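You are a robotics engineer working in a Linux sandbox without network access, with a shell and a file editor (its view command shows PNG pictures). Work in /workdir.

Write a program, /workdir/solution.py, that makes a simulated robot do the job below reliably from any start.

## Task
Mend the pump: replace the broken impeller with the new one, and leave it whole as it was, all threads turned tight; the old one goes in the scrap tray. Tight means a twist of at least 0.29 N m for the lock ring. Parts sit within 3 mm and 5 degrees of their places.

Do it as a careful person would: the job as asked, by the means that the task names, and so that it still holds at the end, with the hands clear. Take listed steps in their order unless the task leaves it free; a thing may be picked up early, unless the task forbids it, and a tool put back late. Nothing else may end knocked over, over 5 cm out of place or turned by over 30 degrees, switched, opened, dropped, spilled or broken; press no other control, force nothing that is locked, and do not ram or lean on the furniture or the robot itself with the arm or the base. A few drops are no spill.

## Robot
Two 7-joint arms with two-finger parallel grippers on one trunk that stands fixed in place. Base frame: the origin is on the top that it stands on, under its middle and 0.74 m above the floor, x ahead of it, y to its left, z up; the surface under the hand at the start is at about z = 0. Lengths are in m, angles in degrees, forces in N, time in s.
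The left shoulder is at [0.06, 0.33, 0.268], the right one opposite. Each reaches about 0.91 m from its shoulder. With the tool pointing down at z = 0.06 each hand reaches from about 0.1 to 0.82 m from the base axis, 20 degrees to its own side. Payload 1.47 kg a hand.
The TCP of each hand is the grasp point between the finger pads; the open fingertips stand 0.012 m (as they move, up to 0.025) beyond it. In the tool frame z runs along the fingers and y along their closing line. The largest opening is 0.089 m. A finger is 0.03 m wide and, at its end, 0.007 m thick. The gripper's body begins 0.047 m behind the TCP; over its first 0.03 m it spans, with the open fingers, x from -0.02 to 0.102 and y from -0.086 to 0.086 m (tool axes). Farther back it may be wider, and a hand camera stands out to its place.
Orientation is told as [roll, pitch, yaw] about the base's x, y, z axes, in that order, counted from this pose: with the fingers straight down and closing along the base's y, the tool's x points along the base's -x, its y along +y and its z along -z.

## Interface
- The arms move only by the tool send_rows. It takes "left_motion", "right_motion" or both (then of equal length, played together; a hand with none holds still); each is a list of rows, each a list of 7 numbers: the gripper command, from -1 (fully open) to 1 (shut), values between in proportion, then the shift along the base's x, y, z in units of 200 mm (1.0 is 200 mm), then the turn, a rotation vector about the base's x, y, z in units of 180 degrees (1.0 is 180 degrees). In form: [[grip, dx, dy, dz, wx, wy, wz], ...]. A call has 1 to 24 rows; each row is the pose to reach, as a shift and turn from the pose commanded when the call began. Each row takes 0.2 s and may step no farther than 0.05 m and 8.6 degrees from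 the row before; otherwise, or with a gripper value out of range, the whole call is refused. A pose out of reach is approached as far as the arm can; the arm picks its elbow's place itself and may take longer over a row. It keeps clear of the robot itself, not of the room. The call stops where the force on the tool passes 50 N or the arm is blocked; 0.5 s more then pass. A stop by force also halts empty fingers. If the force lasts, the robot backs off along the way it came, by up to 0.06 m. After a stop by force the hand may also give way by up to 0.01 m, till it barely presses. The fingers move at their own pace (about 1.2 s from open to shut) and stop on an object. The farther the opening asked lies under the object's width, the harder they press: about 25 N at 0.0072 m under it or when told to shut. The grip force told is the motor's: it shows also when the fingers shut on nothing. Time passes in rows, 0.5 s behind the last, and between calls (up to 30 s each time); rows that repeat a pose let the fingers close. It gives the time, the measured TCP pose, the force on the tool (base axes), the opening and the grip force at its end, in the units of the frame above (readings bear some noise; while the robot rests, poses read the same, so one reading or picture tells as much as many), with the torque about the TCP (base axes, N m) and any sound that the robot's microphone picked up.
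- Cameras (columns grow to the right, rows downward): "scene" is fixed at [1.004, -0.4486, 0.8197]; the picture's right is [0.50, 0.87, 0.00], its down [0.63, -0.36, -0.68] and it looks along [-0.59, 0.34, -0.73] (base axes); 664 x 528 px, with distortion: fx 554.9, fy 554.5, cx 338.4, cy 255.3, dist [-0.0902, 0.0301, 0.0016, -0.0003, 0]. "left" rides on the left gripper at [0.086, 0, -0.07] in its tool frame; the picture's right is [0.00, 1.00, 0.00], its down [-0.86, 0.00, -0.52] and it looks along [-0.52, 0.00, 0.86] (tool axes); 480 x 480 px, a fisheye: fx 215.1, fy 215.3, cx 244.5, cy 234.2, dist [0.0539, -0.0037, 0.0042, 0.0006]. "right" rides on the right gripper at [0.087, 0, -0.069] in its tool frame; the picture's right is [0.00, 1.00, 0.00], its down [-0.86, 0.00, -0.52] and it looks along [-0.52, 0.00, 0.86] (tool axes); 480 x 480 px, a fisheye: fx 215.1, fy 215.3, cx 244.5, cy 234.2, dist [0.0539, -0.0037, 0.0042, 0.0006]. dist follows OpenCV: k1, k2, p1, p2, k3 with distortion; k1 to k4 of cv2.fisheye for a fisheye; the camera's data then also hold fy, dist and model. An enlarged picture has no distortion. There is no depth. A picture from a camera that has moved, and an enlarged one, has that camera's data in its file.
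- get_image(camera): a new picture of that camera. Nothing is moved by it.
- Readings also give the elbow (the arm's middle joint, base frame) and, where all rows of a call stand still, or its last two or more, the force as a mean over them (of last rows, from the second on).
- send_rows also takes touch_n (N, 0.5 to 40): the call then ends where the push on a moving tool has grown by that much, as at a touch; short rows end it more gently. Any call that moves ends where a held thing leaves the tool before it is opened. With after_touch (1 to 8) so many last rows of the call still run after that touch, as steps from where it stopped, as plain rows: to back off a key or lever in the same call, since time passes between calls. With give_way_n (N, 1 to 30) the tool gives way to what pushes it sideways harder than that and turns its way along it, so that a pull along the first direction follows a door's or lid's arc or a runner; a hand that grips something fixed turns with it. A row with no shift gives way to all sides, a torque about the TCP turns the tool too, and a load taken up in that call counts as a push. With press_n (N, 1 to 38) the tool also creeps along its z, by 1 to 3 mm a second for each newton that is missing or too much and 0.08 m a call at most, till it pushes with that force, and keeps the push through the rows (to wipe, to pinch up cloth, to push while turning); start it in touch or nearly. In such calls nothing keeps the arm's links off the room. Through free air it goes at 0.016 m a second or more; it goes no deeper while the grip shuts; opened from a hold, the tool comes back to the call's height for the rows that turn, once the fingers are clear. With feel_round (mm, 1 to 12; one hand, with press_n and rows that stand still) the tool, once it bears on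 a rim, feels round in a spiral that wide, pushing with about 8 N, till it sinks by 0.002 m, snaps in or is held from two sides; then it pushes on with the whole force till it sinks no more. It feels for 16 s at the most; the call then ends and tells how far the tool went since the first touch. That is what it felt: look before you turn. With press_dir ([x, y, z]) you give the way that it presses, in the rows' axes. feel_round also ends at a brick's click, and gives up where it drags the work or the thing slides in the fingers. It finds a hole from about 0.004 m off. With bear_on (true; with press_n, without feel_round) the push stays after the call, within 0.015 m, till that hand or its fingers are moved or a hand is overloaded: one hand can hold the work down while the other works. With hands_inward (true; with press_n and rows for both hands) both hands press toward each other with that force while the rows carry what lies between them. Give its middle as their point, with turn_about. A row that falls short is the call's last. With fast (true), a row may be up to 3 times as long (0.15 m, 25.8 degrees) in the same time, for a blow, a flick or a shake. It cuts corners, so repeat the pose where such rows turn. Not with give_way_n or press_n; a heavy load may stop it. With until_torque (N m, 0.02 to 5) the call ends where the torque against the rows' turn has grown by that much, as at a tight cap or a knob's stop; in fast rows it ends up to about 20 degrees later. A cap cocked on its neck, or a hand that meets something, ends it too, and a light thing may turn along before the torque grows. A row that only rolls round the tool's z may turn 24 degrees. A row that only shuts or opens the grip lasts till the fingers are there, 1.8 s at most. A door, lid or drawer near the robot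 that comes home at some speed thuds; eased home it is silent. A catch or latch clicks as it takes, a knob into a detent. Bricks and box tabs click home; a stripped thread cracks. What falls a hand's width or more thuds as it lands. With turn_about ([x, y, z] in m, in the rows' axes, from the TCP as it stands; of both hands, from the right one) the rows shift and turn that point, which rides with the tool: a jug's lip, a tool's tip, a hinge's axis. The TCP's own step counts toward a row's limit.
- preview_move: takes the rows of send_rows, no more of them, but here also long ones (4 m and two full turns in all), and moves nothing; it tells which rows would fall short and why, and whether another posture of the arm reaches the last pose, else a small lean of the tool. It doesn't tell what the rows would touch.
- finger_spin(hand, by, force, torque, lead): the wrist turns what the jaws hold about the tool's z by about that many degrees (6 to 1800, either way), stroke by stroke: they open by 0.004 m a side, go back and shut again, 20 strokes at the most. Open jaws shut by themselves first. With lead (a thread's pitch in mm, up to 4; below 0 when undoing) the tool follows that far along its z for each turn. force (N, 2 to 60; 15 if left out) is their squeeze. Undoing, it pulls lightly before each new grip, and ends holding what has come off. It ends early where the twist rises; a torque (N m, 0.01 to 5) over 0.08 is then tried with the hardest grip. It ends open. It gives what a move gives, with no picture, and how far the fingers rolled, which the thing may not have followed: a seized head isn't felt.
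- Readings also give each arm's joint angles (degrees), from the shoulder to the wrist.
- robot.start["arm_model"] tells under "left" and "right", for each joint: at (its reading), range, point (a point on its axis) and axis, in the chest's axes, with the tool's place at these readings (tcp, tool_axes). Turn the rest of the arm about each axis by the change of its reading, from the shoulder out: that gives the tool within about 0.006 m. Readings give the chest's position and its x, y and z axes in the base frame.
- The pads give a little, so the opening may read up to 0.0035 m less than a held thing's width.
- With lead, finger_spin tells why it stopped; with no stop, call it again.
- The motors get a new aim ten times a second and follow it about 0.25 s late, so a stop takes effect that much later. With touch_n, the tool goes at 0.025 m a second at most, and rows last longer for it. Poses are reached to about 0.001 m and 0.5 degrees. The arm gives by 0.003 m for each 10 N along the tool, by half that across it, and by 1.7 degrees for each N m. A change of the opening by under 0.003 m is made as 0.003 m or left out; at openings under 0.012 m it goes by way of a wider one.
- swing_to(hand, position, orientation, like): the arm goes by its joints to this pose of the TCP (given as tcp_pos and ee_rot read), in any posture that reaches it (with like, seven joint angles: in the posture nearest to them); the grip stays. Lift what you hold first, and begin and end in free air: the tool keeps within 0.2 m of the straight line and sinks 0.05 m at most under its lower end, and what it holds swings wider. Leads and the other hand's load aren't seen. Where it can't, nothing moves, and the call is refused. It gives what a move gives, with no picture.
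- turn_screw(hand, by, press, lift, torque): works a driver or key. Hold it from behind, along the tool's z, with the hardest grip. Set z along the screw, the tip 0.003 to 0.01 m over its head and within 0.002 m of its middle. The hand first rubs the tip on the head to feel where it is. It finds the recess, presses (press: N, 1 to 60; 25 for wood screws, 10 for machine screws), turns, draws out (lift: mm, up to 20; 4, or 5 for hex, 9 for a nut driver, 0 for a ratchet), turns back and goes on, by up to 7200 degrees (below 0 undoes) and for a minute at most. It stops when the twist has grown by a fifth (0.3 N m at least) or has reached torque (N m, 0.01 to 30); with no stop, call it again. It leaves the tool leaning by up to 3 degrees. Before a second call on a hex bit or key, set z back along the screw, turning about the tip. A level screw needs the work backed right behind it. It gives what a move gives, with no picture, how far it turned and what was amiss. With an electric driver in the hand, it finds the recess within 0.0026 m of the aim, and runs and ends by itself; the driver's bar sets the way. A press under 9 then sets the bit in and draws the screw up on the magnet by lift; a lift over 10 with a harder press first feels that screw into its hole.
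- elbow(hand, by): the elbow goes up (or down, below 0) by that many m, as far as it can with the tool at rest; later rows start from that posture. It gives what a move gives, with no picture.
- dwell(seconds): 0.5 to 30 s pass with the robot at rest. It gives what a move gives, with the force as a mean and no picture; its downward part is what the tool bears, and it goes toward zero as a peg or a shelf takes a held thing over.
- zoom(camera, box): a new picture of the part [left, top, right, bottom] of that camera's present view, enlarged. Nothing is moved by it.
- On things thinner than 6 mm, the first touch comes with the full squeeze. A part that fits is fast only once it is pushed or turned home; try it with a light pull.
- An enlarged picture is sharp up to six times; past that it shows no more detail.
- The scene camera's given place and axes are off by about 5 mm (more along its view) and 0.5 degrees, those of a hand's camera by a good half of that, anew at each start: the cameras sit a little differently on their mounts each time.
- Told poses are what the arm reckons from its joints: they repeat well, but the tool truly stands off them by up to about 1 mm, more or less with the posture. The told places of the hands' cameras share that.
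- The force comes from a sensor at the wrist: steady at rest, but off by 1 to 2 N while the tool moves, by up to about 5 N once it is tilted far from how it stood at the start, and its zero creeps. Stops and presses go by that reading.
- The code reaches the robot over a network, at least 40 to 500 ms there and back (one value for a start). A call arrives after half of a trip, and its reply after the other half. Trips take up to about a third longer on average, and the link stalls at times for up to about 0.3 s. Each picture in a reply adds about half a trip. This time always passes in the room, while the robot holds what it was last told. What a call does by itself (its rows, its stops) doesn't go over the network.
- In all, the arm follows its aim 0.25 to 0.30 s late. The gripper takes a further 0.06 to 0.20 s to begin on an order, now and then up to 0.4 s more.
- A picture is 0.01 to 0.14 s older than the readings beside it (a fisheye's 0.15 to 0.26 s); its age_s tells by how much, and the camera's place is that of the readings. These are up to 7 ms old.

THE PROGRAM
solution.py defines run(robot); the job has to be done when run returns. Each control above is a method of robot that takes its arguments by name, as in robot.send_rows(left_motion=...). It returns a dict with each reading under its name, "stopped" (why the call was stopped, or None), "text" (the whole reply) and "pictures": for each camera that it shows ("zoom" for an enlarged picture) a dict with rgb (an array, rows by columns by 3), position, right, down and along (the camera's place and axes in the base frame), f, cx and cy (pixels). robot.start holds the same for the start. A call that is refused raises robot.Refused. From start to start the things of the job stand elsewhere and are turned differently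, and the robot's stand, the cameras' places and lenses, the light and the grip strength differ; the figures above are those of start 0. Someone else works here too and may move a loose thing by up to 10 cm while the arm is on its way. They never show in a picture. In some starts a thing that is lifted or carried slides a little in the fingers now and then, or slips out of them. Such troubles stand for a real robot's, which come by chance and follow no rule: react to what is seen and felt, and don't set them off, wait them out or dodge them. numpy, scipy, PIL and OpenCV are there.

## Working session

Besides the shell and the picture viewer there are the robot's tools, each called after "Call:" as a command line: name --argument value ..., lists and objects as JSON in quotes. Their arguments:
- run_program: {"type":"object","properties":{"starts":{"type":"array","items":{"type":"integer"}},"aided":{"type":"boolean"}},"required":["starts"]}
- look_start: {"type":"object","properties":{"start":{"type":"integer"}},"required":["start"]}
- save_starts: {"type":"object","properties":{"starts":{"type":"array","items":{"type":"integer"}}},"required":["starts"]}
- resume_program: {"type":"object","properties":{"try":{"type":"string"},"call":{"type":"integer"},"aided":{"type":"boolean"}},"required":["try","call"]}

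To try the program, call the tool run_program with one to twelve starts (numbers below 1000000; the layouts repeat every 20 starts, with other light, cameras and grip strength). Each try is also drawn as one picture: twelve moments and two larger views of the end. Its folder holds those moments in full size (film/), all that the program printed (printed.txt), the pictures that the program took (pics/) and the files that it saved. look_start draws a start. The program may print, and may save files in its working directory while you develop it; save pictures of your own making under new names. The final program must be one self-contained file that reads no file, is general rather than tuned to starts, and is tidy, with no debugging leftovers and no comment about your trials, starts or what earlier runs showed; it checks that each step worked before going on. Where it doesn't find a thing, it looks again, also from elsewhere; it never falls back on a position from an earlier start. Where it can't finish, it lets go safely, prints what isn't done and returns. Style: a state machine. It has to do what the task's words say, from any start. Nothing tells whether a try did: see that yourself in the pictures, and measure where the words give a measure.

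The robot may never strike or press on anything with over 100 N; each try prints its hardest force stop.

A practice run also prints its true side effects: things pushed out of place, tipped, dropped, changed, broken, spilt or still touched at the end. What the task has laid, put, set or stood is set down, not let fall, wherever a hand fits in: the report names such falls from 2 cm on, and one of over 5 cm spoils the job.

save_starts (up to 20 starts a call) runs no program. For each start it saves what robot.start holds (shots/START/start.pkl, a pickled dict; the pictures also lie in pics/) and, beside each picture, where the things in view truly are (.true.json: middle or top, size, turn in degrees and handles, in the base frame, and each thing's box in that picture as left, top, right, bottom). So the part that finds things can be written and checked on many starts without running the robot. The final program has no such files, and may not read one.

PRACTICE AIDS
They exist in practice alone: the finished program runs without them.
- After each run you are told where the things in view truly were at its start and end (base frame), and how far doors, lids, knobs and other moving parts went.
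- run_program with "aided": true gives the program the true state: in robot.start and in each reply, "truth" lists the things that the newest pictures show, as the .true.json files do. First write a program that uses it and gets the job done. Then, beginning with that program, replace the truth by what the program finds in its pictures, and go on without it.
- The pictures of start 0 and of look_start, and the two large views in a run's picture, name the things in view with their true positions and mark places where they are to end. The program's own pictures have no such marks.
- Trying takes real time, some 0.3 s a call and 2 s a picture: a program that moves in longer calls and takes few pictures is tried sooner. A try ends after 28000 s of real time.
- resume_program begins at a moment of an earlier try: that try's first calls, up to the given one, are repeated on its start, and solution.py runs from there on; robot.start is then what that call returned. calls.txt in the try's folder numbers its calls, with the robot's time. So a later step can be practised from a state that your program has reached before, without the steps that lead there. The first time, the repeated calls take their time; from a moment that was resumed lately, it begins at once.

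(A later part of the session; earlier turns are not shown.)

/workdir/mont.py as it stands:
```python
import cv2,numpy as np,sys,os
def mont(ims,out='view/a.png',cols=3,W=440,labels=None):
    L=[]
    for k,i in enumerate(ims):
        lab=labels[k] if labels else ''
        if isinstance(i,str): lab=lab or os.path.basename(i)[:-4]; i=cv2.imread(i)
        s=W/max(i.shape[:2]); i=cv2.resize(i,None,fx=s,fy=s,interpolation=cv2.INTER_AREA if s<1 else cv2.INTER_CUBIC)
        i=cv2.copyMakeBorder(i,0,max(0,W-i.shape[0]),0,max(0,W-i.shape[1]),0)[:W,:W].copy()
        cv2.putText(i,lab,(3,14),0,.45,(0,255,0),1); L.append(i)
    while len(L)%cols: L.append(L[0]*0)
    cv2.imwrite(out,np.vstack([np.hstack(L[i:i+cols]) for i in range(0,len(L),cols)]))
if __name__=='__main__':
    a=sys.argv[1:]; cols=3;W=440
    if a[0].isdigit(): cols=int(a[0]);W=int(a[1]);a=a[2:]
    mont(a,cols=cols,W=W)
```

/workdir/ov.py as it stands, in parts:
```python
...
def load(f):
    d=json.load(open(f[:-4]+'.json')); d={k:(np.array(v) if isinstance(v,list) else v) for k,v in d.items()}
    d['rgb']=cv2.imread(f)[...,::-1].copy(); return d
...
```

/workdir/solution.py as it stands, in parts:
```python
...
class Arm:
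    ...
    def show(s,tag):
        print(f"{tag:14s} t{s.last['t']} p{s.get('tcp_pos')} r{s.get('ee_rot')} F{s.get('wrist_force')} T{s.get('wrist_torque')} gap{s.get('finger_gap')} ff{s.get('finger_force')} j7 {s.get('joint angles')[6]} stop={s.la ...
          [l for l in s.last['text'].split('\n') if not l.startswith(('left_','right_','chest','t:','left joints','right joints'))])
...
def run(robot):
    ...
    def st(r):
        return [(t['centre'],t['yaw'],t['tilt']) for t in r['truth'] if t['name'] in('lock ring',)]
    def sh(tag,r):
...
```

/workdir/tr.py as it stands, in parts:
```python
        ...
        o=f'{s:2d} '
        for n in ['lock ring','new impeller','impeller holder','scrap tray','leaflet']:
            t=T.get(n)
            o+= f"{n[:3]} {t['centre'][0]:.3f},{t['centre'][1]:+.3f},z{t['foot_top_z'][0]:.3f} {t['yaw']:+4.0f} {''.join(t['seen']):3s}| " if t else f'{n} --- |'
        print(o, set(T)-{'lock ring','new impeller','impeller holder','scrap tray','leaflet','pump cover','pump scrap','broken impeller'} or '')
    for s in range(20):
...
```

```bash
mkdir -p /workdir/src; cd /workdir; cat > src/motion0.py <<'E'
import math
import numpy as np, cv2
from scipy.spatial.transform import Rotation

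UP = np.array([0.0, 0.0, 1.0])
TOOL_DOWN = np.diag([-1.0, 1.0, -1.0])
MAX_GAP = 0.089

def turn(vector):
    return Rotation.from_rotvec(vector, degrees=True).as_matrix()
def turn_of(matrix):
    return Rotation.from_matrix(matrix).as_rotvec(degrees=True)
def wrap(angle):
    return (angle + 180.0) % 360.0 - 180.0
def heading(vector):
    return math.degrees(math.atan2(vector[1], vector[0]))
def at(xy, z):
    return np.array([xy[0], xy[1], z], float)
def tool_frame(yaw, lean=0.0):
    return turn(UP * yaw) @ turn([0.0, -lean, 0.0]) @ TOOL_DOWN
def split_frame(rot):
    x, y, z, w = Rotation.from_matrix(rot @ TOOL_DOWN).as_quat()
    yaw = wrap(math.degrees(2 * math.atan2(z, w)))
    return yaw, turn_of(turn(-UP * yaw) @ rot @ TOOL_DOWN)

class Arm:
    def __init__(self, rig, side):
        self.rig, self.side = rig, side
        self.shoulder = np.array(rig.robot.start["arm_model"][side]["point"][0][:2])
        self.sense = 1 if side == "left" else -1
        self.grip = -1.0
        self.aim = (self.pos, self.rot)
    def read(self, name):
        return self.rig.reading[f"{self.side}_{name}"]
    @property
    def pos(self): return np.array(self.read("tcp_pos"))
    @property
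    def rot(self): return Rotation.from_euler("xyz", self.read("ee_rot"), degrees=True).as_matrix() @ TOOL_DOWN
    @property
    def gap(self): return self.read("finger_gap")
    def bearing(self, point): return heading(point[:2] - self.shoulder)
    def twist(self, point, yaw):
        return wrap(yaw - self.bearing(point) - 180.0)
    def yaw_for(self, point, twist):
        return self.bearing(point) + 180.0 + twist
    def line(self, start, goal, step=0.03, turn_step=8.0, first=False):
        (p0, r0), (p1, r1) = start, goal
        (y0, l0), (y1, l1) = split_frame(r0), split_frame(r1)
        t0 = self.twist(p0, y0)
        if first:
            j = self.sense * self.read("joint angles")[6]
            t0 = j + wrap(t0 - j)
        sweep = self.twist(p1, y1) - t0 + wrap(self.bearing(p1) - self.bearing(p0))
        roll_only = np.linalg.norm(p1 - p0) < 0.003 and max(np.linalg.norm(l0), np.linalg.norm(l1)) < 1.5
        if roll_only and turn_step >= 8: turn_step = 20
        n = max(1, math.ceil(np.linalg.norm(p1 - p0) / step), math.ceil((abs(sweep) + np.linalg.norm(l1 - l0)) / turn_step))
        return [(p0 + (p1 - p0) * s, turn(UP * (y0 + sweep * s)) @ turn(l0 + (l1 - l0) * s) @ TOOL_DOWN) for s in np.arange(1, n + 1) / n]
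    def rows(self, poses):
        p0, r0 = self.aim
        return [[float(v) for v in (self.grip, *((p - p0) / 0.2), *(turn_of(r @ r0.T) / 180))] for p, r in poses]
    def play(self, poses, **options):
        for i in range(0, len(poses), 24):
            chunk = poses[i:i + 24]
            reply = self.rig.note(self.rig.robot.send_rows(**{f"{self.side}_motion": self.rows(chunk)}, **options))
            short = "out of reach" in reply["text"]
            if reply["stopped"] or short or "press_n" in options:
                self.aim = (self.pos, self.rot)
            else:
                self.aim = chunk[-1]
            if reply["stopped"] or short:
                return reply["stopped"] or "out of reach"
        return None
    def go(self, pos, rot=None, step=0.03, turn_step=8.0, **options):
        goal = (np.array(pos, float), self.aim[1] if rot is None else rot)
        return self.play(self.line(self.aim, goal, step, turn_step, True) + [goal], **options)
    def fingers(self, width):
        self.grip = float(np.clip(1 - 2 * width / MAX_GAP, -1, 1))
        return self.play([self.aim] * 2)
    def can(self, goals):
        poses, last = [], self.aim
        for g in goals:
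            poses += self.line(last, g, 0.25, 60.0, last is self.aim); last = g
        try:
            reply = self.rig.robot.preview_move(**{f"{self.side}_motion": self.rows(poses)})
        except self.rig.robot.Refused as e:
            print('preview refused', e); return False
        self.why = reply['text']
        return "fall short" not in reply["text"]

class Rig:
    def __init__(self, robot):
        self.robot, self.reading = robot, robot.start
        self.arms = {side: Arm(self, side) for side in ("left", "right")}
    def note(self, reply):
        self.reading = reply
        extra=[l for l in reply['text'].split('\n') if not l.startswith(('left_','right_','chest','t:','left joints','right joints'))]
        if extra: print('      !',reply['t'],[e[:170] for e in extra])
        return reply
E
cat > src/aided0.py <<'E'

class Stop(Exception): pass
def run(robot):
    try: run2(robot)
    except Stop as e: print('STOP',e); robot.get_image(camera='left'); robot.get_image(camera='right'); robot.get_image(camera='scene')
def run2(robot):
    rig=Rig(robot); T={}
    def tru(name):
        for t in rig.reading['truth']:
            if t['name'] in T and np.linalg.norm(np.subtract(T[t['name']].get('centre',0),t.get('centre',0)))>.004 and t['name'] in('new impeller','scrap tray','impeller holder','leaflet') and t['name']!=held[0]: print('   MOVED',rig.reading['t'],t['name'],T[t['name']]['centre'],t['centre'])
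            T[t['name']]=t
        return T.get(name)
    held=[None]
    c=np.array(tru('lock ring')['centre'][:2]); pyaw=tru('lock ring')['yaw']
    tray=np.array(tru('pump scrap')['top'][:2])
    side='left' if c[1]>=0 else 'right'
    a=rig.arms[side]; b=rig.arms['right' if side=='left' else 'left']
    def log(tag):
        s=''
        if held[0]:
            t=tru(held[0]); s=f"inhand {np.round(a.rot.T@(np.array(t['centre'])-a.pos)*1000,0)} tilt {t['tilt']}"
        else: tru('x')
        print(f"{tag:12s} t{rig.reading['t']} z{a.pos[2]} err{np.round((a.pos-a.aim[0])*1000,1)} {np.round(turn_of(a.rot@a.aim[1].T),1)} F{a.read('wrist_force')} gap{a.gap} j7 {a.read('joint angles')[6]} {s}")
    def park(b):
        p=at([.32,b.shoulder[1]*.9],.42); j=b.sense*b.read('joint angles')[6]
        b.go(p,tool_frame(b.yaw_for(p,np.clip(j,-125,125))))
    park(b)
    def go(p,yaw=None,lean=0,**k):
        r=a.go(p,None if yaw is None else tool_frame(yaw,lean),**k)
        if r and ('left the tool' in r or 'reach' in r): log('LOST'); rig.note(robot.dwell(seconds=2)); log('after'); print(tru(held[0])); raise Stop(r)
        return r
    tw0=a.sense*120*np.sign(a.read('joint angles')[6])
    go(at(c,.33),a.yaw_for(c,tw0)); lo,hi=a.yaw_for(c,-130),a.yaw_for(c,130)
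    go(at(c,.2),lo); a.fingers(.075); z=.103; go(at(c,z)); log('ring')
    for k in range(8):
        a.fingers(0); z+=.002*260/360; go(at(c,z),hi); z0=a.pos[2]
        a.play([(at(c,z+.003),a.aim[1])]*4)
        if a.pos[2]-z0>.002: break
        a.fingers(.072); go(at(c,z),lo)
    print('strokes',k+1); held[0]='lock ring'; log('off')
    Rp=turn(UP*pyaw)[:2,:2]
    def spot(taken):
        best=None
        for u in np.arange(-.2,.21,.01):
            for v in np.arange(-.15,.03,.01):
                p=c+Rp@[u,v]; d=np.linalg.norm(p-a.shoulder)
                if not .24<d<.65 or p[0]<.14: continue
                cl=min([np.linalg.norm(p-c)-.07,np.linalg.norm(p-tray)-.09]+[np.linalg.norm(p-q)-.04 for q in taken]+[np.linalg.norm(p-T[n]['centre'][:2])-r for n,r in(('new impeller',.02),('impeller holder',.055)) if n in T])
                s=min(cl,.07)-.05*np.linalg.norm(p-c)
                if best is None or s>best[0]: best=(s,p)
        return best[1]
    def put(p,z,w,lean=0):
        y=a.yaw_for(p,0); go(at(a.aim[0],.2)); log('lifted'); go(at(p,.2),y,lean); log('carried'); go(at(p,z+.012)); r=go(at(p,z-.006),step=.002,touch_n=3); log('touch'); a.fingers(w); log('let go'); held[0]=None; go(at(p,.2))
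    def get(name,z,w,lean=0):
        for i in range(3):
            p=np.array(tru(name)['centre'][:2]); y=a.yaw_for(p,0); go(at(p,.2),y,lean)
            if np.linalg.norm(p-tru(name)['centre'][:2])<.003: break
        a.fingers(w); go(at(p,z)); log('at '+name[:8]); a.fingers(0); held[0]=name; log('grip')
    s1=spot([]); put(s1,.023,.075)
    get('pump cover',.131,.045); s2=spot([s1]); put(s2,.046,.045)
    T.setdefault('broken impeller',{'centre':[*c,.075]})
    far=np.linalg.norm(tray-a.shoulder); lean=22 if far>.72 else 0
    get('broken impeller',.12+(.002 if lean else 0),.03,lean)
    d=(tray-a.shoulder)/far; tp=tray+(-.04*d if far>.6 else .03*d if far<.25 else 0)
    put(tp,.084,.03,lean)
    p=np.array(tru('new impeller')['centre'][:2])
    if np.linalg.norm(p-a.shoulder)<.2: raise Stop('near')
    get('new impeller',.076+tru('new impeller')['foot_top_z'][0],.03); put(c,.116,.03); print(tru('new impeller'))
    get('pump cover',.046,.045); put(c,.131,.045); print(tru('pump cover'))
    get('lock ring',.024,.075); go(at(a.aim[0],.2)); log('lifted'); go(at(c,.2),hi); log('carried'); go(at(c,.125)); go(at(c,.104),step=.002,touch_n=4); log('touch')
    for k in range(8):
        r=a.go(a.aim[0],tool_frame(lo),turn_step=20 if k<4 else 3,press_n=4,until_torque=.2); log('turn'); print(a.read('wrist_torque'))
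        if r: break
        z=a.pos[2]; a.fingers(.072); go(at(c,z),hi); a.fingers(0)
    held[0]=None; a.fingers(.075); go(at(c,.3)); print(tru('lock ring'))
E
cat src/motion0.py src/aided0.py > solution.py
```

```text
(no output)
```

Call:
run_program --starts '[0,1,2,3]' --aided true

```text
start 0: the program crashed; ended at 142 s after 53 calls; force stops 0; side effects: pump worn is still touched; picture: runs/009_start0/film.png
truly, at the start (base frame, m): new impeller middle [0.673, -0.264, 0.035], turned -25.0 degrees; pump cover middle [0.55, -0.075, 0.108], turned 0.0 degrees; lock ring middle [0.55, -0.075, 0.089], turned 0.0 degrees; pump scrap top [0.28, -0.075, 0.004], turned 0.0 degrees; leaflet middle [0.534, 0.17, 0.133], turned 4.0 degrees; scrap tray middle [0.28, -0.075, 0.015], turned 0.0 degrees; impeller holder middle [0.623, -0.22, 0.009], turned -15.0 degrees
truly, at the end (base frame, m): new impeller middle [0.673, -0.264, 0.035], turned -25.0 degrees; pump cover middle [0.35, -0.224, 0.023], turned -6.0 degrees; lock ring middle [0.45, -0.175, 0.01], turned 91.0 degrees; broken impeller middle [0.55, -0.075, 0.075], turned 0.0 degrees; pump scrap top [0.28, -0.075, 0.004], turned 0.0 degrees; impeller holder middle [0.623, -0.22, 0.009], turned -15.0 degrees; leaflet middle [0.534, 0.17, 0.133], turned 4.0 degrees; scrap tray middle [0.28, -0.075, 0.015], turned 0.0 degrees
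-0.4] [-0.1 -0.1  0. ] F[0.0, -0.2, -0.2] gap0.0572 j7 3.8 inhand [-0. -0. 15.] tilt 0
      ! 108.7 ["stopped in row 8 (right hand): the force on the tool changed by as much as was asked; the commanded pose now lies on the row's line, as far along as the tool got"]
touch        t108.7 z0.0242 err[0. 0. 0.] [0. 0. 0.] F[0.1, -0.2, 0.4] gap0.0572 j7 -9.0 inhand [-0. -0. 14.] tilt 0
let go       t110.4 z0.0242 err[0. 0. 0.] [0. 0. 0.] F[0.0, -0.2, -0.1] gap0.0745 j7 -9.0 inhand [-0. -0. 14.] tilt 0
at pump cov  t118.3 z0.1309 err[-0.3  0.4 -0.1] [ 0.1  0.3 -0.3] F[-0.3, 0.0, 0.0] gap0.0443 j7 -7.0 
grip         t120.3 z0.1311 err[-0.4  0.5  0.1] [ 0.1  0.3 -0.3] F[-0.1, -0.2, 0.0] gap0.0238 j7 -6.9 inhand [-0. -1. 23.] tilt 0
lifted       t122.0 z0.2003 err[-0.1 -0.4  0.3] [ 0.1  0.3 -0.3] F[-0.1, -0.1, -0.3] gap0.0238 j7 -5.2 inhand [ 0. -0. 23.] tilt 0
carried      t124.9 z0.2003 err[-1.   0.1  0.3] [-0.1 -0.  -0. ] F[0.1, -0.1, -0.3] gap0.0238 j7 11.9 inhand [-0.  0. 23.] tilt 1
      ! 129.5 ["stopped in row 8 (right hand): the force on the tool changed by as much as was asked; the commanded pose now lies on the row's line, as far along as the tool got"]
touch        t129.5 z0.046 err[0. 0. 0.] [0. 0. 0.] F[-0.1, -0.3, 0.5] gap0.0238 j7 6.4 inhand [ 0. -0. 23.] tilt 0
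let go       t131.2 z0.046 err[0.  0.1 0. ] [0. 0. 0.] F[-0.2, -0.2, -0.1] gap0.0446 j7 6.4 inhand [ 0. -0. 23.] tilt 0
at broken i  t140.0 z0.1199 err[-0.5 -0.2 -0.1] [-0.   0.2 -0.2] F[-0.2, -0.2, 0.0] gap0.0295 j7 -7.2 
Traceback (most recent call last):
  File "solution.py", line 102, in run
    try: run2(robot)
         ~~~~^^^^^^^
  File "solution.py", line 161, in run2
    get('broken impeller',.12+(.002 if lean else 0),.03,lean)
    ~~~^^^^^^^^^^^^^^^^^^^^^^^^^^^^^^^^^^^^^^^^^^^^^^^^^^^^^^
  File "solution.py", line 156, in get
    a.fingers(w); go(at(p,z)); log('at '+name[:8]); a.fingers(0); held[0]=name; log('grip')
                                                                                ~~~^^^^^^^^
  File "solution.py", line 119, in log
    t=tru(held[0]); s=f"inhand {np.round(a.rot.T@(np.array(t['centre'])-a.pos)*1000,0)} tilt {t['tilt']}"
                                                                                              ~^^^^^^^^
KeyError: 'tilt'

start 1: the program crashed; ended at 123 s after 52 calls; force stops 0; side effects: pump worn is still touched; picture: runs/009_start1/film.png
truly, at the start (base frame, m): new impeller middle [0.38, -0.03, 0.035], turned 90.0 degrees; pump cover middle [0.45, 0.075, 0.108], turned -180.0 degrees; lock ring middle [0.45, 0.075, 0.089], turned -180.0 degrees; pump scrap top [0.72, 0.075, 0.004], turned -180.0 degrees; leaflet middle [0.59, -0.211, 0.133], turned 173.0 degrees; impeller holder middle [0.26, 0.11, 0.009], turned -180.0 degrees
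truly, at the end (base frame, m): new impeller middle [0.38, -0.03, 0.035], turned 90.0 degrees; pump cover middle [0.56, 0.165, 0.023], turned -166.0 degrees; lock ring middle [0.451, 0.215, 0.01], turned -71.0 degrees; broken impeller middle [0.451, 0.076, 0.075], turned -180.0 degrees; pump scrap top [0.72, 0.075, 0.004], turned -180.0 degrees; impeller holder middle [0.26, 0.11, 0.009], turned -180.0 degrees; scrap tray middle [0.72, 0.075, 0.015], turned -180.0 degrees; leaflet middle [0.59, -0.211, 0.133], turned 173.0 degrees
3 err[ 0.  -0.8  0.3] [-0.1  0.1 -0.2] F[0.1, 0.1, -0.2] gap0.0244 j7 -6.8 inhand [-1. -2. 22.] tilt 1
      ! 108.4 ['hardest press of base, trunk or arm so far: 55 N', 'stops so far: 1']
carried      t108.4 z0.1996 err[ 0.  -0.6 -0.4] [-0.   0.2 -0.4] F[0.3, 0.2, 0.0] gap0.0244 j7 -19.2 inhand [-0. -2. 23.] tilt 0
      ! 110.3 ['hardest press of base, trunk or arm so far: 55 N', 'stops so far: 1']
      ! 112.7 ['hardest press of base, trunk or arm so far: 55 N', 'stops so far: 1', "stopped in row 8 (left hand): the force on the tool changed by as much as was asked; the commanded pose now lies on the row's line, as far along as the tool got"]
touch        t112.7 z0.0457 err[0. 0. 0.] [0. 0. 0.] F[0.0, 0.3, 1.0] gap0.0244 j7 -28.1 inhand [-0. -1. 23.] tilt 0
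      ! 114.2 ['hardest press of base, trunk or arm so far: 55 N', 'stops so far: 1']
let go       t114.2 z0.0457 err[ 0.  -0.1  0. ] [0. 0. 0.] F[-0.1, 0.1, 0.4] gap0.0452 j7 -28.1 inhand [-0. -1. 23.] tilt 0
      ! 116.3 ['hardest press of base, trunk or arm so far: 55 N', 'stops so far: 1']
      ! 118.2 ['hardest press of base, trunk or arm so far: 55 N', 'stops so far: 1']
      ! 119.7 ['hardest press of base, trunk or arm so far: 55 N', 'stops so far: 1']
      ! 121.2 ['hardest press of base, trunk or arm so far: 55 N', 'stops so far: 1']
at broken i  t121.2 z0.1194 err[ 0.2  1.1 -0.6] [ 0.  -0.1  0.2] F[0.2, 0.1, -0.1] gap0.0304 j7 -16.8 
      ! 122.9 ['hardest press of base, trunk or arm so far: 55 N', 'stops so far: 1']
Traceback (most recent call last):
  File "solution.py", line 102, in run
    try: run2(robot)
         ~~~~^^^^^^^
  File "solution.py", line 161, in run2
    get('broken impeller',.12+(.002 if lean else 0),.03,lean)
    ~~~^^^^^^^^^^^^^^^^^^^^^^^^^^^^^^^^^^^^^^^^^^^^^^^^^^^^^^
  File "solution.py", line 156, in get
    a.fingers(w); go(at(p,z)); log('at '+name[:8]); a.fingers(0); held[0]=name; log('grip')
                                                                                ~~~^^^^^^^^
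  File "solution.py", line 119, in log
    t=tru(held[0]); s=f"inhand {np.round(a.rot.T@(np.array(t['centre'])-a.pos)*1000,0)} tilt {t['tilt']}"
                                                                                              ~^^^^^^^^
KeyError: 'tilt'

start 2: the program ran to its end; ended at 134 s after 57 calls; force stops 0; side effects: none; picture: runs/009_start2/film.png
truly, at the start (base frame, m): new impeller middle [0.153, -0.068, 0.035], turned 30.0 degrees; pump cover middle [0.275, 0.05, 0.108], turned -90.0 degrees; lock ring middle [0.275, 0.05, 0.089], turned -90.0 degrees; broken impeller middle [0.275, 0.05, 0.075], turned -90.0 degrees; pump scrap top [0.275, 0.32, 0.004], turned -90.0 degrees; leaflet middle [0.607, 0.079, 0.133], turned -101.0 degrees; scrap tray middle [0.275, 0.32, 0.015], turned -90.0 degrees
truly, at the end (base frame, m): new impeller middle [0.153, -0.068, 0.035], turned 30.0 degrees; pump cover middle [0.145, 0.099, 0.023], turned -107.0 degrees; lock ring middle [0.275, -0.09, 0.01], turned -16.0 degrees; broken impeller middle [0.275, 0.05, 0.075], turned -88.0 degrees; pump scrap top [0.275, 0.32, 0.004], turned -90.0 degrees; impeller holder middle [0.147, -0.135, 0.009], turned -119.0 degrees; scrap tray middle [0.275, 0.32, 0.015], turned -90.0 degrees; leaflet middle [0.607, 0.079, 0.133], turned -101.0 degrees
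 -0.1] F[-0.3, -0.1, -0.3] gap0.0577 j7 126.1 inhand [-0.  0. 14.] tilt 0
lifted       t90.5 z0.2004 err[-0.7 -0.1  0.4] [ 0.   0.1 -0.1] F[0.1, 0.1, -0.1] gap0.0577 j7 124.6 inhand [ 0.  1. 14.] tilt 0
carried      t95.1 z0.2001 err[-0.1 -0.4  0.1] [ 0.  -0.1 -0. ] F[-0.2, -0.2, -0.1] gap0.0564 j7 0.6 inhand [-0. -0. 14.] tilt 0
      ! 99.6 ["stopped in row 8 (left hand): the force on the tool changed by as much as was asked; the commanded pose now lies on the row's line, as far along as the tool got"]
touch        t99.6 z0.0237 err[0. 0. 0.] [0. 0. 0.] F[0.0, 0.1, 0.2] gap0.0564 j7 4.7 inhand [ 0. -0. 14.] tilt 0
let go       t101.2 z0.0237 err[0. 0. 0.] [0. 0. 0.] F[-0.2, 0.1, -0.2] gap0.0747 j7 4.7 inhand [ 0. -0. 14.] tilt 0
at pump cov  t108.7 z0.131 err[-0.4  0.   0. ] [ 0.1 -0.1 -0.1] F[0.0, -0.2, 0.1] gap0.045 j7 -1.9 
grip         t110.5 z0.1311 err[-0.4  0.   0.1] [ 0.1 -0.1 -0.1] F[0.1, -0.3, 0.1] gap0.0248 j7 -1.9 inhand [ 0. -0. 23.] tilt 0
lifted       t112.1 z0.2004 err[0.2 0.1 0.4] [ 0.1 -0.1 -0.1] F[0.3, -0.3, -0.3] gap0.0248 j7 -1.8 inhand [-0.  0. 23.] tilt 0
carried      t114.1 z0.1998 err[ 0.2 -0.1 -0.2] [ 0.2  0.2 -0.1] F[0.3, -0.2, -0.1] gap0.0248 j7 -7.5 inhand [-0.  0. 24.] tilt 0
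      ! 118.4 ["stopped in row 8 (left hand): the force on the tool changed by as much as was asked; the commanded pose now lies on the row's line, as far along as the tool got"]
touch        t118.4 z0.0463 err[0. 0. 0.] [0. 0. 0.] F[0.2, -0.4, 0.3] gap0.0248 j7 -7.6 inhand [ 0.  0. 23.] tilt 0
let go       t120.0 z0.0463 err[0.1 0.  0. ] [0. 0. 0.] F[0.3, -0.5, -0.2] gap0.045 j7 -7.6 inhand [ 0.  1. 23.] tilt 0
at broken i  t127.3 z0.1201 err[-0.5  0.9  0.1] [-0.1 -0.2 -0.3] F[-0.2, -0.2, -0.1] gap0.0295 j7 -2.3 
grip         t129.1 z0.1202 err[-0.3  0.6  0.2] [-0.1 -0.2 -0.2] F[-0.1, -0.1, -0.1] gap0.0121 j7 -2.3 inhand [ 1.  0. 45.] tilt 0
      ! 130.5 ['stopped in row 4 (left hand): the held thing left the tool; the commanded pose is now the measured one']
LOST         t130.5 z0.2004 err[0. 0. 0.] [0. 0. 0.] F[0.2, -0.2, -0.4] gap0.0 j7 -3.0 inhand [ -1.   1. 125.] tilt 0
after        t133.2 z0.2004 err[ 0.  -0.1  0. ] [ 0.1  0.1 -0.1] F[0.3, -0.3, -0.1] gap0.0 j7 -3.0 inhand [  0.   0. 125.] tilt 0
{'name': 'broken impeller', 'centre': [0.275, 0.05, 0.075], 'size': [0.033, 0.033, 0.069], 'yaw': -88.0, 'tilt': 0, 'foot_top_z': [0.04, 0.109]}
STOP stopped in row 4 (left hand): the held thing left the tool; the commanded pose is now the measured one

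start 3: the program crashed; ended at 127 s after 53 calls; force stops 0; side effects: pump worn is still touched; picture: runs/009_start3/film.png
truly, at the start (base frame, m): new impeller middle [0.34, 0.059, 0.035], turned 92.0 degrees; pump cover middle [0.275, 0.15, 0.108], turned -90.0 degrees; lock ring middle [0.275, 0.15, 0.089], turned -90.0 degrees; pump scrap top [0.275, 0.42, 0.004], turned -90.0 degrees; scrap tray middle [0.275, 0.42, 0.015], turned -90.0 degrees; leaflet middle [0.54, 0.147, 0.133], turned -75.0 degrees; impeller holder middle [0.24, -0.04, 0.009], turned -90.0 degrees
truly, at the end (base frame, m): new impeller middle [0.34, 0.059, 0.035], turned 92.0 degrees; pump cover middle [0.295, 0.27, 0.023], turned -65.0 degrees; lock ring middle [0.165, 0.06, 0.01], turned -33.0 degrees; broken impeller middle [0.275, 0.15, 0.075], turned -90.0 degrees; pump scrap top [0.275, 0.42, 0.004], turned -90.0 degrees; impeller holder middle [0.24, -0.04, 0.009], turned -90.0 degrees; leaflet middle [0.54, 0.147, 0.133], turned -75.0 degrees; scrap tray middle [0.275, 0.42, 0.015], turned -90.0 degrees
.2002 err[-0.4  0.1  0.2] [ 0.1  0.1 -0.1] F[0.0, 0.1, -0.7] gap0.0575 j7 -5.6 inhand [ 0. -0. 14.] tilt 0
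      ! 99.8 ["stopped in row 7 (left hand): the force on the tool changed by as much as was asked; the commanded pose now lies on the row's line, as far along as the tool got"]
touch        t99.8 z0.0242 err[0. 0. 0.] [0. 0. 0.] F[0.1, 0.4, 0.5] gap0.0575 j7 -3.1 inhand [ 0. -0. 14.] tilt 0
let go       t101.2 z0.0242 err[0. 0. 0.] [0. 0. 0.] F[0.3, 0.3, -0.1] gap0.0748 j7 -3.1 inhand [ 0. -0. 14.] tilt 0
at pump cov  t108.0 z0.1313 err[-0.4 -0.4  0.3] [-0.1 -0.2  0.1] F[0.1, 0.1, -0.2] gap0.0447 j7 -0.4 
grip         t109.6 z0.1313 err[-0.5 -0.3  0.3] [-0.1 -0.2  0.1] F[-0.2, 0.3, 0.0] gap0.0248 j7 -0.4 inhand [-1.  0. 23.] tilt 0
lifted       t111.0 z0.2 err[-0.4  0.1  0. ] [-0.1 -0.2  0.1] F[0.2, 0.5, -0.7] gap0.0248 j7 0.1 inhand [ 0. -0. 23.] tilt 0
carried      t112.8 z0.2 err[-0.3 -0.1  0. ] [-0.  -0.2  0.1] F[0.1, 0.5, -0.2] gap0.0248 j7 6.0 inhand [ 0. -0. 23.] tilt 0
      ! 116.8 ["stopped in row 8 (left hand): the force on the tool changed by as much as was asked; the commanded pose now lies on the row's line, as far along as the tool got"]
touch        t116.8 z0.0462 err[0. 0. 0.] [0. 0. 0.] F[-0.1, 0.5, 0.3] gap0.0248 j7 6.3 inhand [-0. -1. 23.] tilt 0
let go       t118.2 z0.0462 err[-0.1  0.   0. ] [0. 0. 0.] F[0.0, 0.3, -0.1] gap0.0447 j7 6.3 inhand [ 0. -1. 23.] tilt 0
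at broken i  t124.8 z0.12 err[-0.2  0.4  0. ] [ 0.  -0.1 -0.4] F[0.0, 0.2, 0.0] gap0.0296 j7 -0.4 
Traceback (most recent call last):
  File "solution.py", line 102, in run
    try: run2(robot)
         ~~~~^^^^^^^
  File "solution.py", line 161, in run2
    get('broken impeller',.12+(.002 if lean else 0),.03,lean)
    ~~~^^^^^^^^^^^^^^^^^^^^^^^^^^^^^^^^^^^^^^^^^^^^^^^^^^^^^^
  File "solution.py", line 156, in get
    a.fingers(w); go(at(p,z)); log('at '+name[:8]); a.fingers(0); held[0]=name; log('grip')
                                                                                ~~~^^^^^^^^
  File "solution.py", line 119, in log
    t=tru(held[0]); s=f"inhand {np.round(a.rot.T@(np.array(t['centre'])-a.pos)*1000,0)} tilt {t['tilt']}"
                                                                                              ~^^^^^^^^
KeyError: 'tilt'
```

```bash
cd /workdir; head -5 runs/009_start1/printed.txt | cut -c1-330; grep -h -E "MOVED|strokes" runs/009_*/printed.txt; python3 -c "
import pickle
for s in range(20):
    d=pickle.load(open(f'shots/{s}/start.pkl','rb')); print(s,d['left_elbow'],d['left_joint angles'][6],d['right_elbow'],d['right_joint angles'][6])
"; python3 mont.py 3 520 runs/009_start1/film/0[0-2]*.png
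```

```text
      ! 3.2 ['the right forearm leant on something, up to 56 N', 'hardest press of base, trunk or arm so far: 55 N', 'stops so far: 1', 'stopped in row 9 (right hand): the arm was blocked (forearm on something outside); the commanded pose is now the measured one']
      ! 5.3 ['hardest press of base, trunk or arm so far: 55 N', 'stops so far: 1']
      ! 7.2 ['hardest press of base, trunk or arm so far: 55 N', 'stops so far: 1']
      ! 8.7 ['hardest press of base, trunk or arm so far: 55 N', 'stops so far: 1']
      ! 10.4 ['hardest press of base, trunk or arm so far: 55 N', 'stops so far: 1']
strokes 5
strokes 5
strokes 5
strokes 5
0 [0.0601, 0.3389, 0.566] -140.7 [0.011, -0.468, 0.5269] -137.9
1 [0.0511, 0.4799, 0.5249] -140.8 [0.0489, -0.3469, 0.565] -141.2
2 [0.0059, 0.4941, 0.5109] -136.2 [0.1289, -0.2829, 0.5538] -141.7
3 [-0.0251, 0.2089, 0.5261] 150.2 [0.0811, -0.2969, 0.563] -124.1
4 [0.0252, 0.433, 0.5451] -138.7 [0.0401, -0.3949, 0.5581] -139.9
5 [-0.038, 0.229, 0.53] 150.7 [0.108, -0.2809, 0.5582] -133.3
6 [0.039, 0.3491, 0.564] -143.8 [0.0912, -0.517, 0.497] -136.9
7 [-0.0001, 0.4812, 0.517] -138.3 [0.0389, -0.3969, 0.557] -140.0
8 [0.028, 0.2829, 0.56] 147.8 [0.0748, -0.3041, 0.5641] -125.4
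9 [0.0439, 0.3381, 0.5653] -142.8 [0.094, -0.5188, 0.4961] -136.5
10 [0.0021, 0.2811, 0.556] 157.4 [0.169, -0.2578, 0.536] -139.0
11 [0.0298, 0.4879, 0.5189] -144.2 [0.14, -0.274, 0.5489] -138.8
12 [0.044, 0.4011, 0.5571] -138.3 [0.018, -0.4511, 0.537] -138.4
13 [0.0321, 0.2819, 0.5601] 149.1 [0.0903, -0.3001, 0.5629] -136.1
14 [-0.0021, 0.439, 0.538] -157.5 [0.0539, -0.339, 0.5661] -141.2
15 [0.0711, 0.5202, 0.4972] -134.1 [0.05, -0.3501, 0.5651] -140.8
16 [0.0209, 0.4791, 0.523] -136.1 [0.0511, -0.3459, 0.565] -140.9
17 [0.0182, 0.5051, 0.505] -152.2 [0.053, -0.3411, 0.565] -141.2
18 [0.078, 0.3021, 0.5641] 107.5 [0.1492, -0.2579, 0.5429] -137.8
19 [-0.0151, 0.495, 0.5048] -147.7 [0.1201, -0.2909, 0.557] -143.5
```

View /workdir/view/a.png

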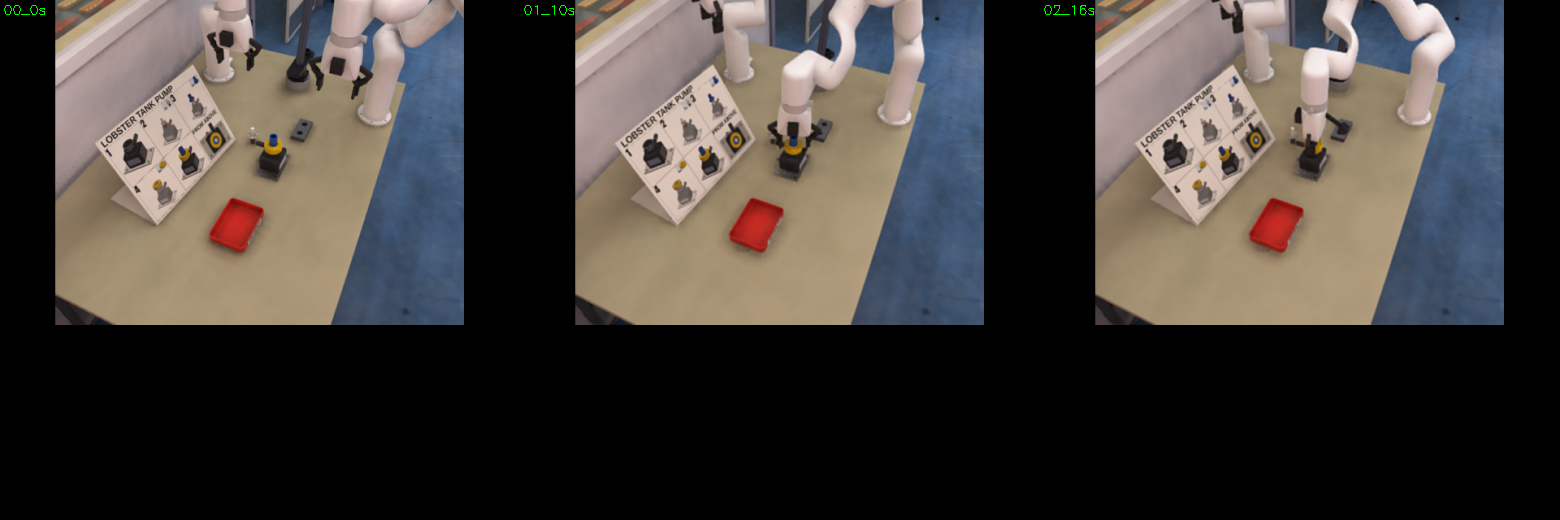

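```bash
cd /workdir; cat > src/cam0.py <<'E'
import numpy as np, cv2, pickle
def project(p,P):
    d=P-p['position']; x,y,z=d@p['right'],d@p['down'],d@p['along']
    m=p.get('model')
    if m=='fisheye':
        r=np.hypot(x,y); t=np.arctan2(r,z); k=p['dist']; t2=t*t
        s=t*(1+t2*(k[0]+t2*(k[1]+t2*(k[2]+t2*k[3]))))/np.maximum(r,1e-9); u,v=x*s,y*s; ok=t<1.1
    else:
        ok=z>.01; z=np.maximum(z,.01); u,v=x/z,y/z
        if m=='radial':
            k=p['dist']; r2=u*u+v*v; ok&=r2<1.2; s=1+r2*(k[0]+r2*(k[1]+r2*k[4]))
            u,v=u*s+2*k[2]*u*v+k[3]*(r2+2*u*u),v*s+k[2]*(r2+2*v*v)+2*k[3]*u*v
    return np.where(ok,p['cx']+p['f']*u,-9),np.where(ok,p['cy']+p.get('fy',p['f'])*v,-9)
def top(p,z=0,res=.003):
    xs=np.arange(1.0,-.15,-res); ys=np.arange(.7,-.7,-res)
    P=np.stack([*np.meshgrid(xs,ys,indexing='ij'),np.full((len(xs),len(ys)),z)],-1)
    u,v=project(p,P); im=cv2.remap(p['rgb'][...,::-1].copy(),u.astype('f4'),v.astype('f4'),cv2.INTER_LINEAR)
    for y in np.arange(-.6,.61,.1): im[::6,int((.7-y)/res)]=(0,255,255) if abs(y)<.01 else (0,200,0)
    for x in np.arange(-.1,.91,.1): im[int((1-x)/res),::6]=(0,255,255) if abs(x)<.01 else (0,200,0)
    return im
def start(s): return pickle.load(open(f'/workdir/shots/{s}/start.pkl','rb'))
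E
python3 -c "
import sys; sys.path.insert(0,'src')
from cam0 import *
cv2.imwrite('view/a.png',np.vstack([np.hstack([top(start(s)['pictures'][c]) for c in ['scene','left','right']]) for s in (0,1,15)]))
"
```

```text
(no output)
```

View /workdir/view/a.png

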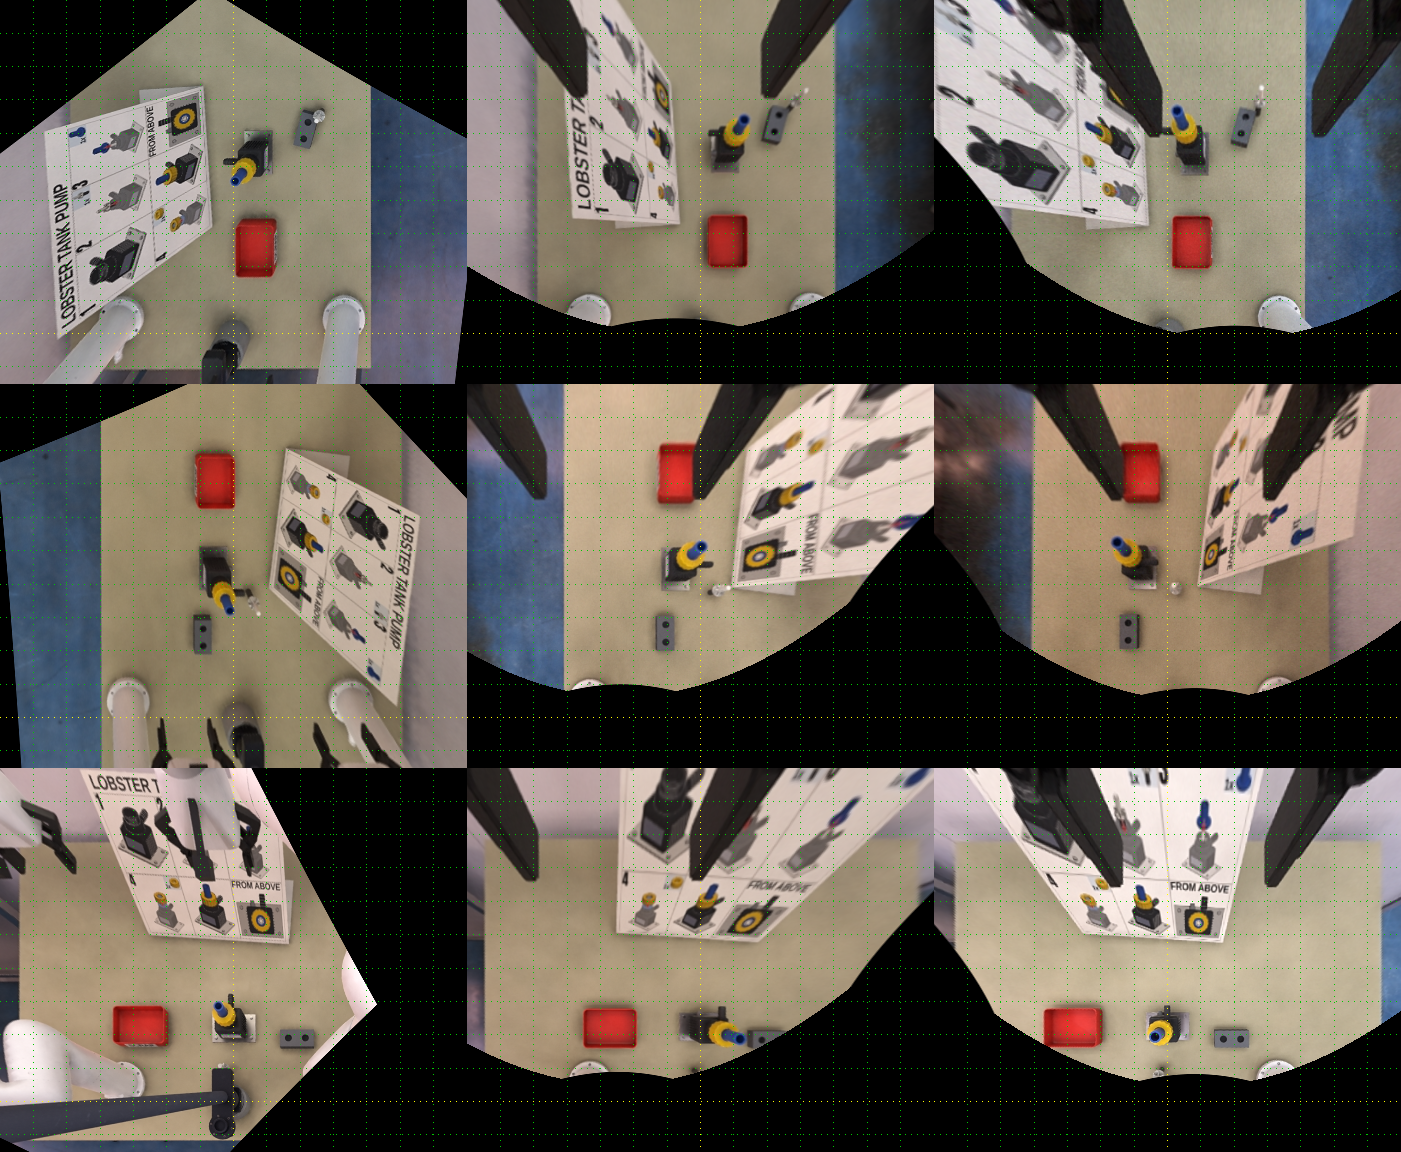

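```bash
cd /workdir; python3 - <<'E'
s=open('src/aided0.py').read()
s=s.replace("""def run(robot):
    try: run2(robot)""","""LOG=open('log.txt','w')
def print(*a):
    LOG.write(' '.join(str(x) for x in a)+'\\n'); LOG.flush()
def run(robot):
    try: run2(robot)""")
s=s.replace("{'centre':[*c,.075]}","{'centre':[*c,.075],'tilt':0}")
s=s.replace("""        p=at([.32,b.shoulder[1]*.9],.42); j=b.sense*b.read('joint angles')[6]
        b.go(p,tool_frame(b.yaw_for(p,np.clip(j,-125,125))))""","""        p=at(b.pos,max(b.pos[2],.38)); b.go(p,tool_frame(b.yaw_for(p,b.sense*30))); print('park',b.read('elbow'),b.read('joint angles'))
        p=at([.33,b.shoulder[1]*.8],.42)
        b.go(p,tool_frame(b.yaw_for(p,b.sense*30))); print('park',b.read('elbow'),b.read('joint angles'))""")
s=s.replace("if np.linalg.norm(p-a.shoulder)<.2: raise Stop('near')","")
open('src/aided0.py','w').write(s)
E
cat src/motion0.py src/aided0.py > solution.py
```

```text
(no output)
```

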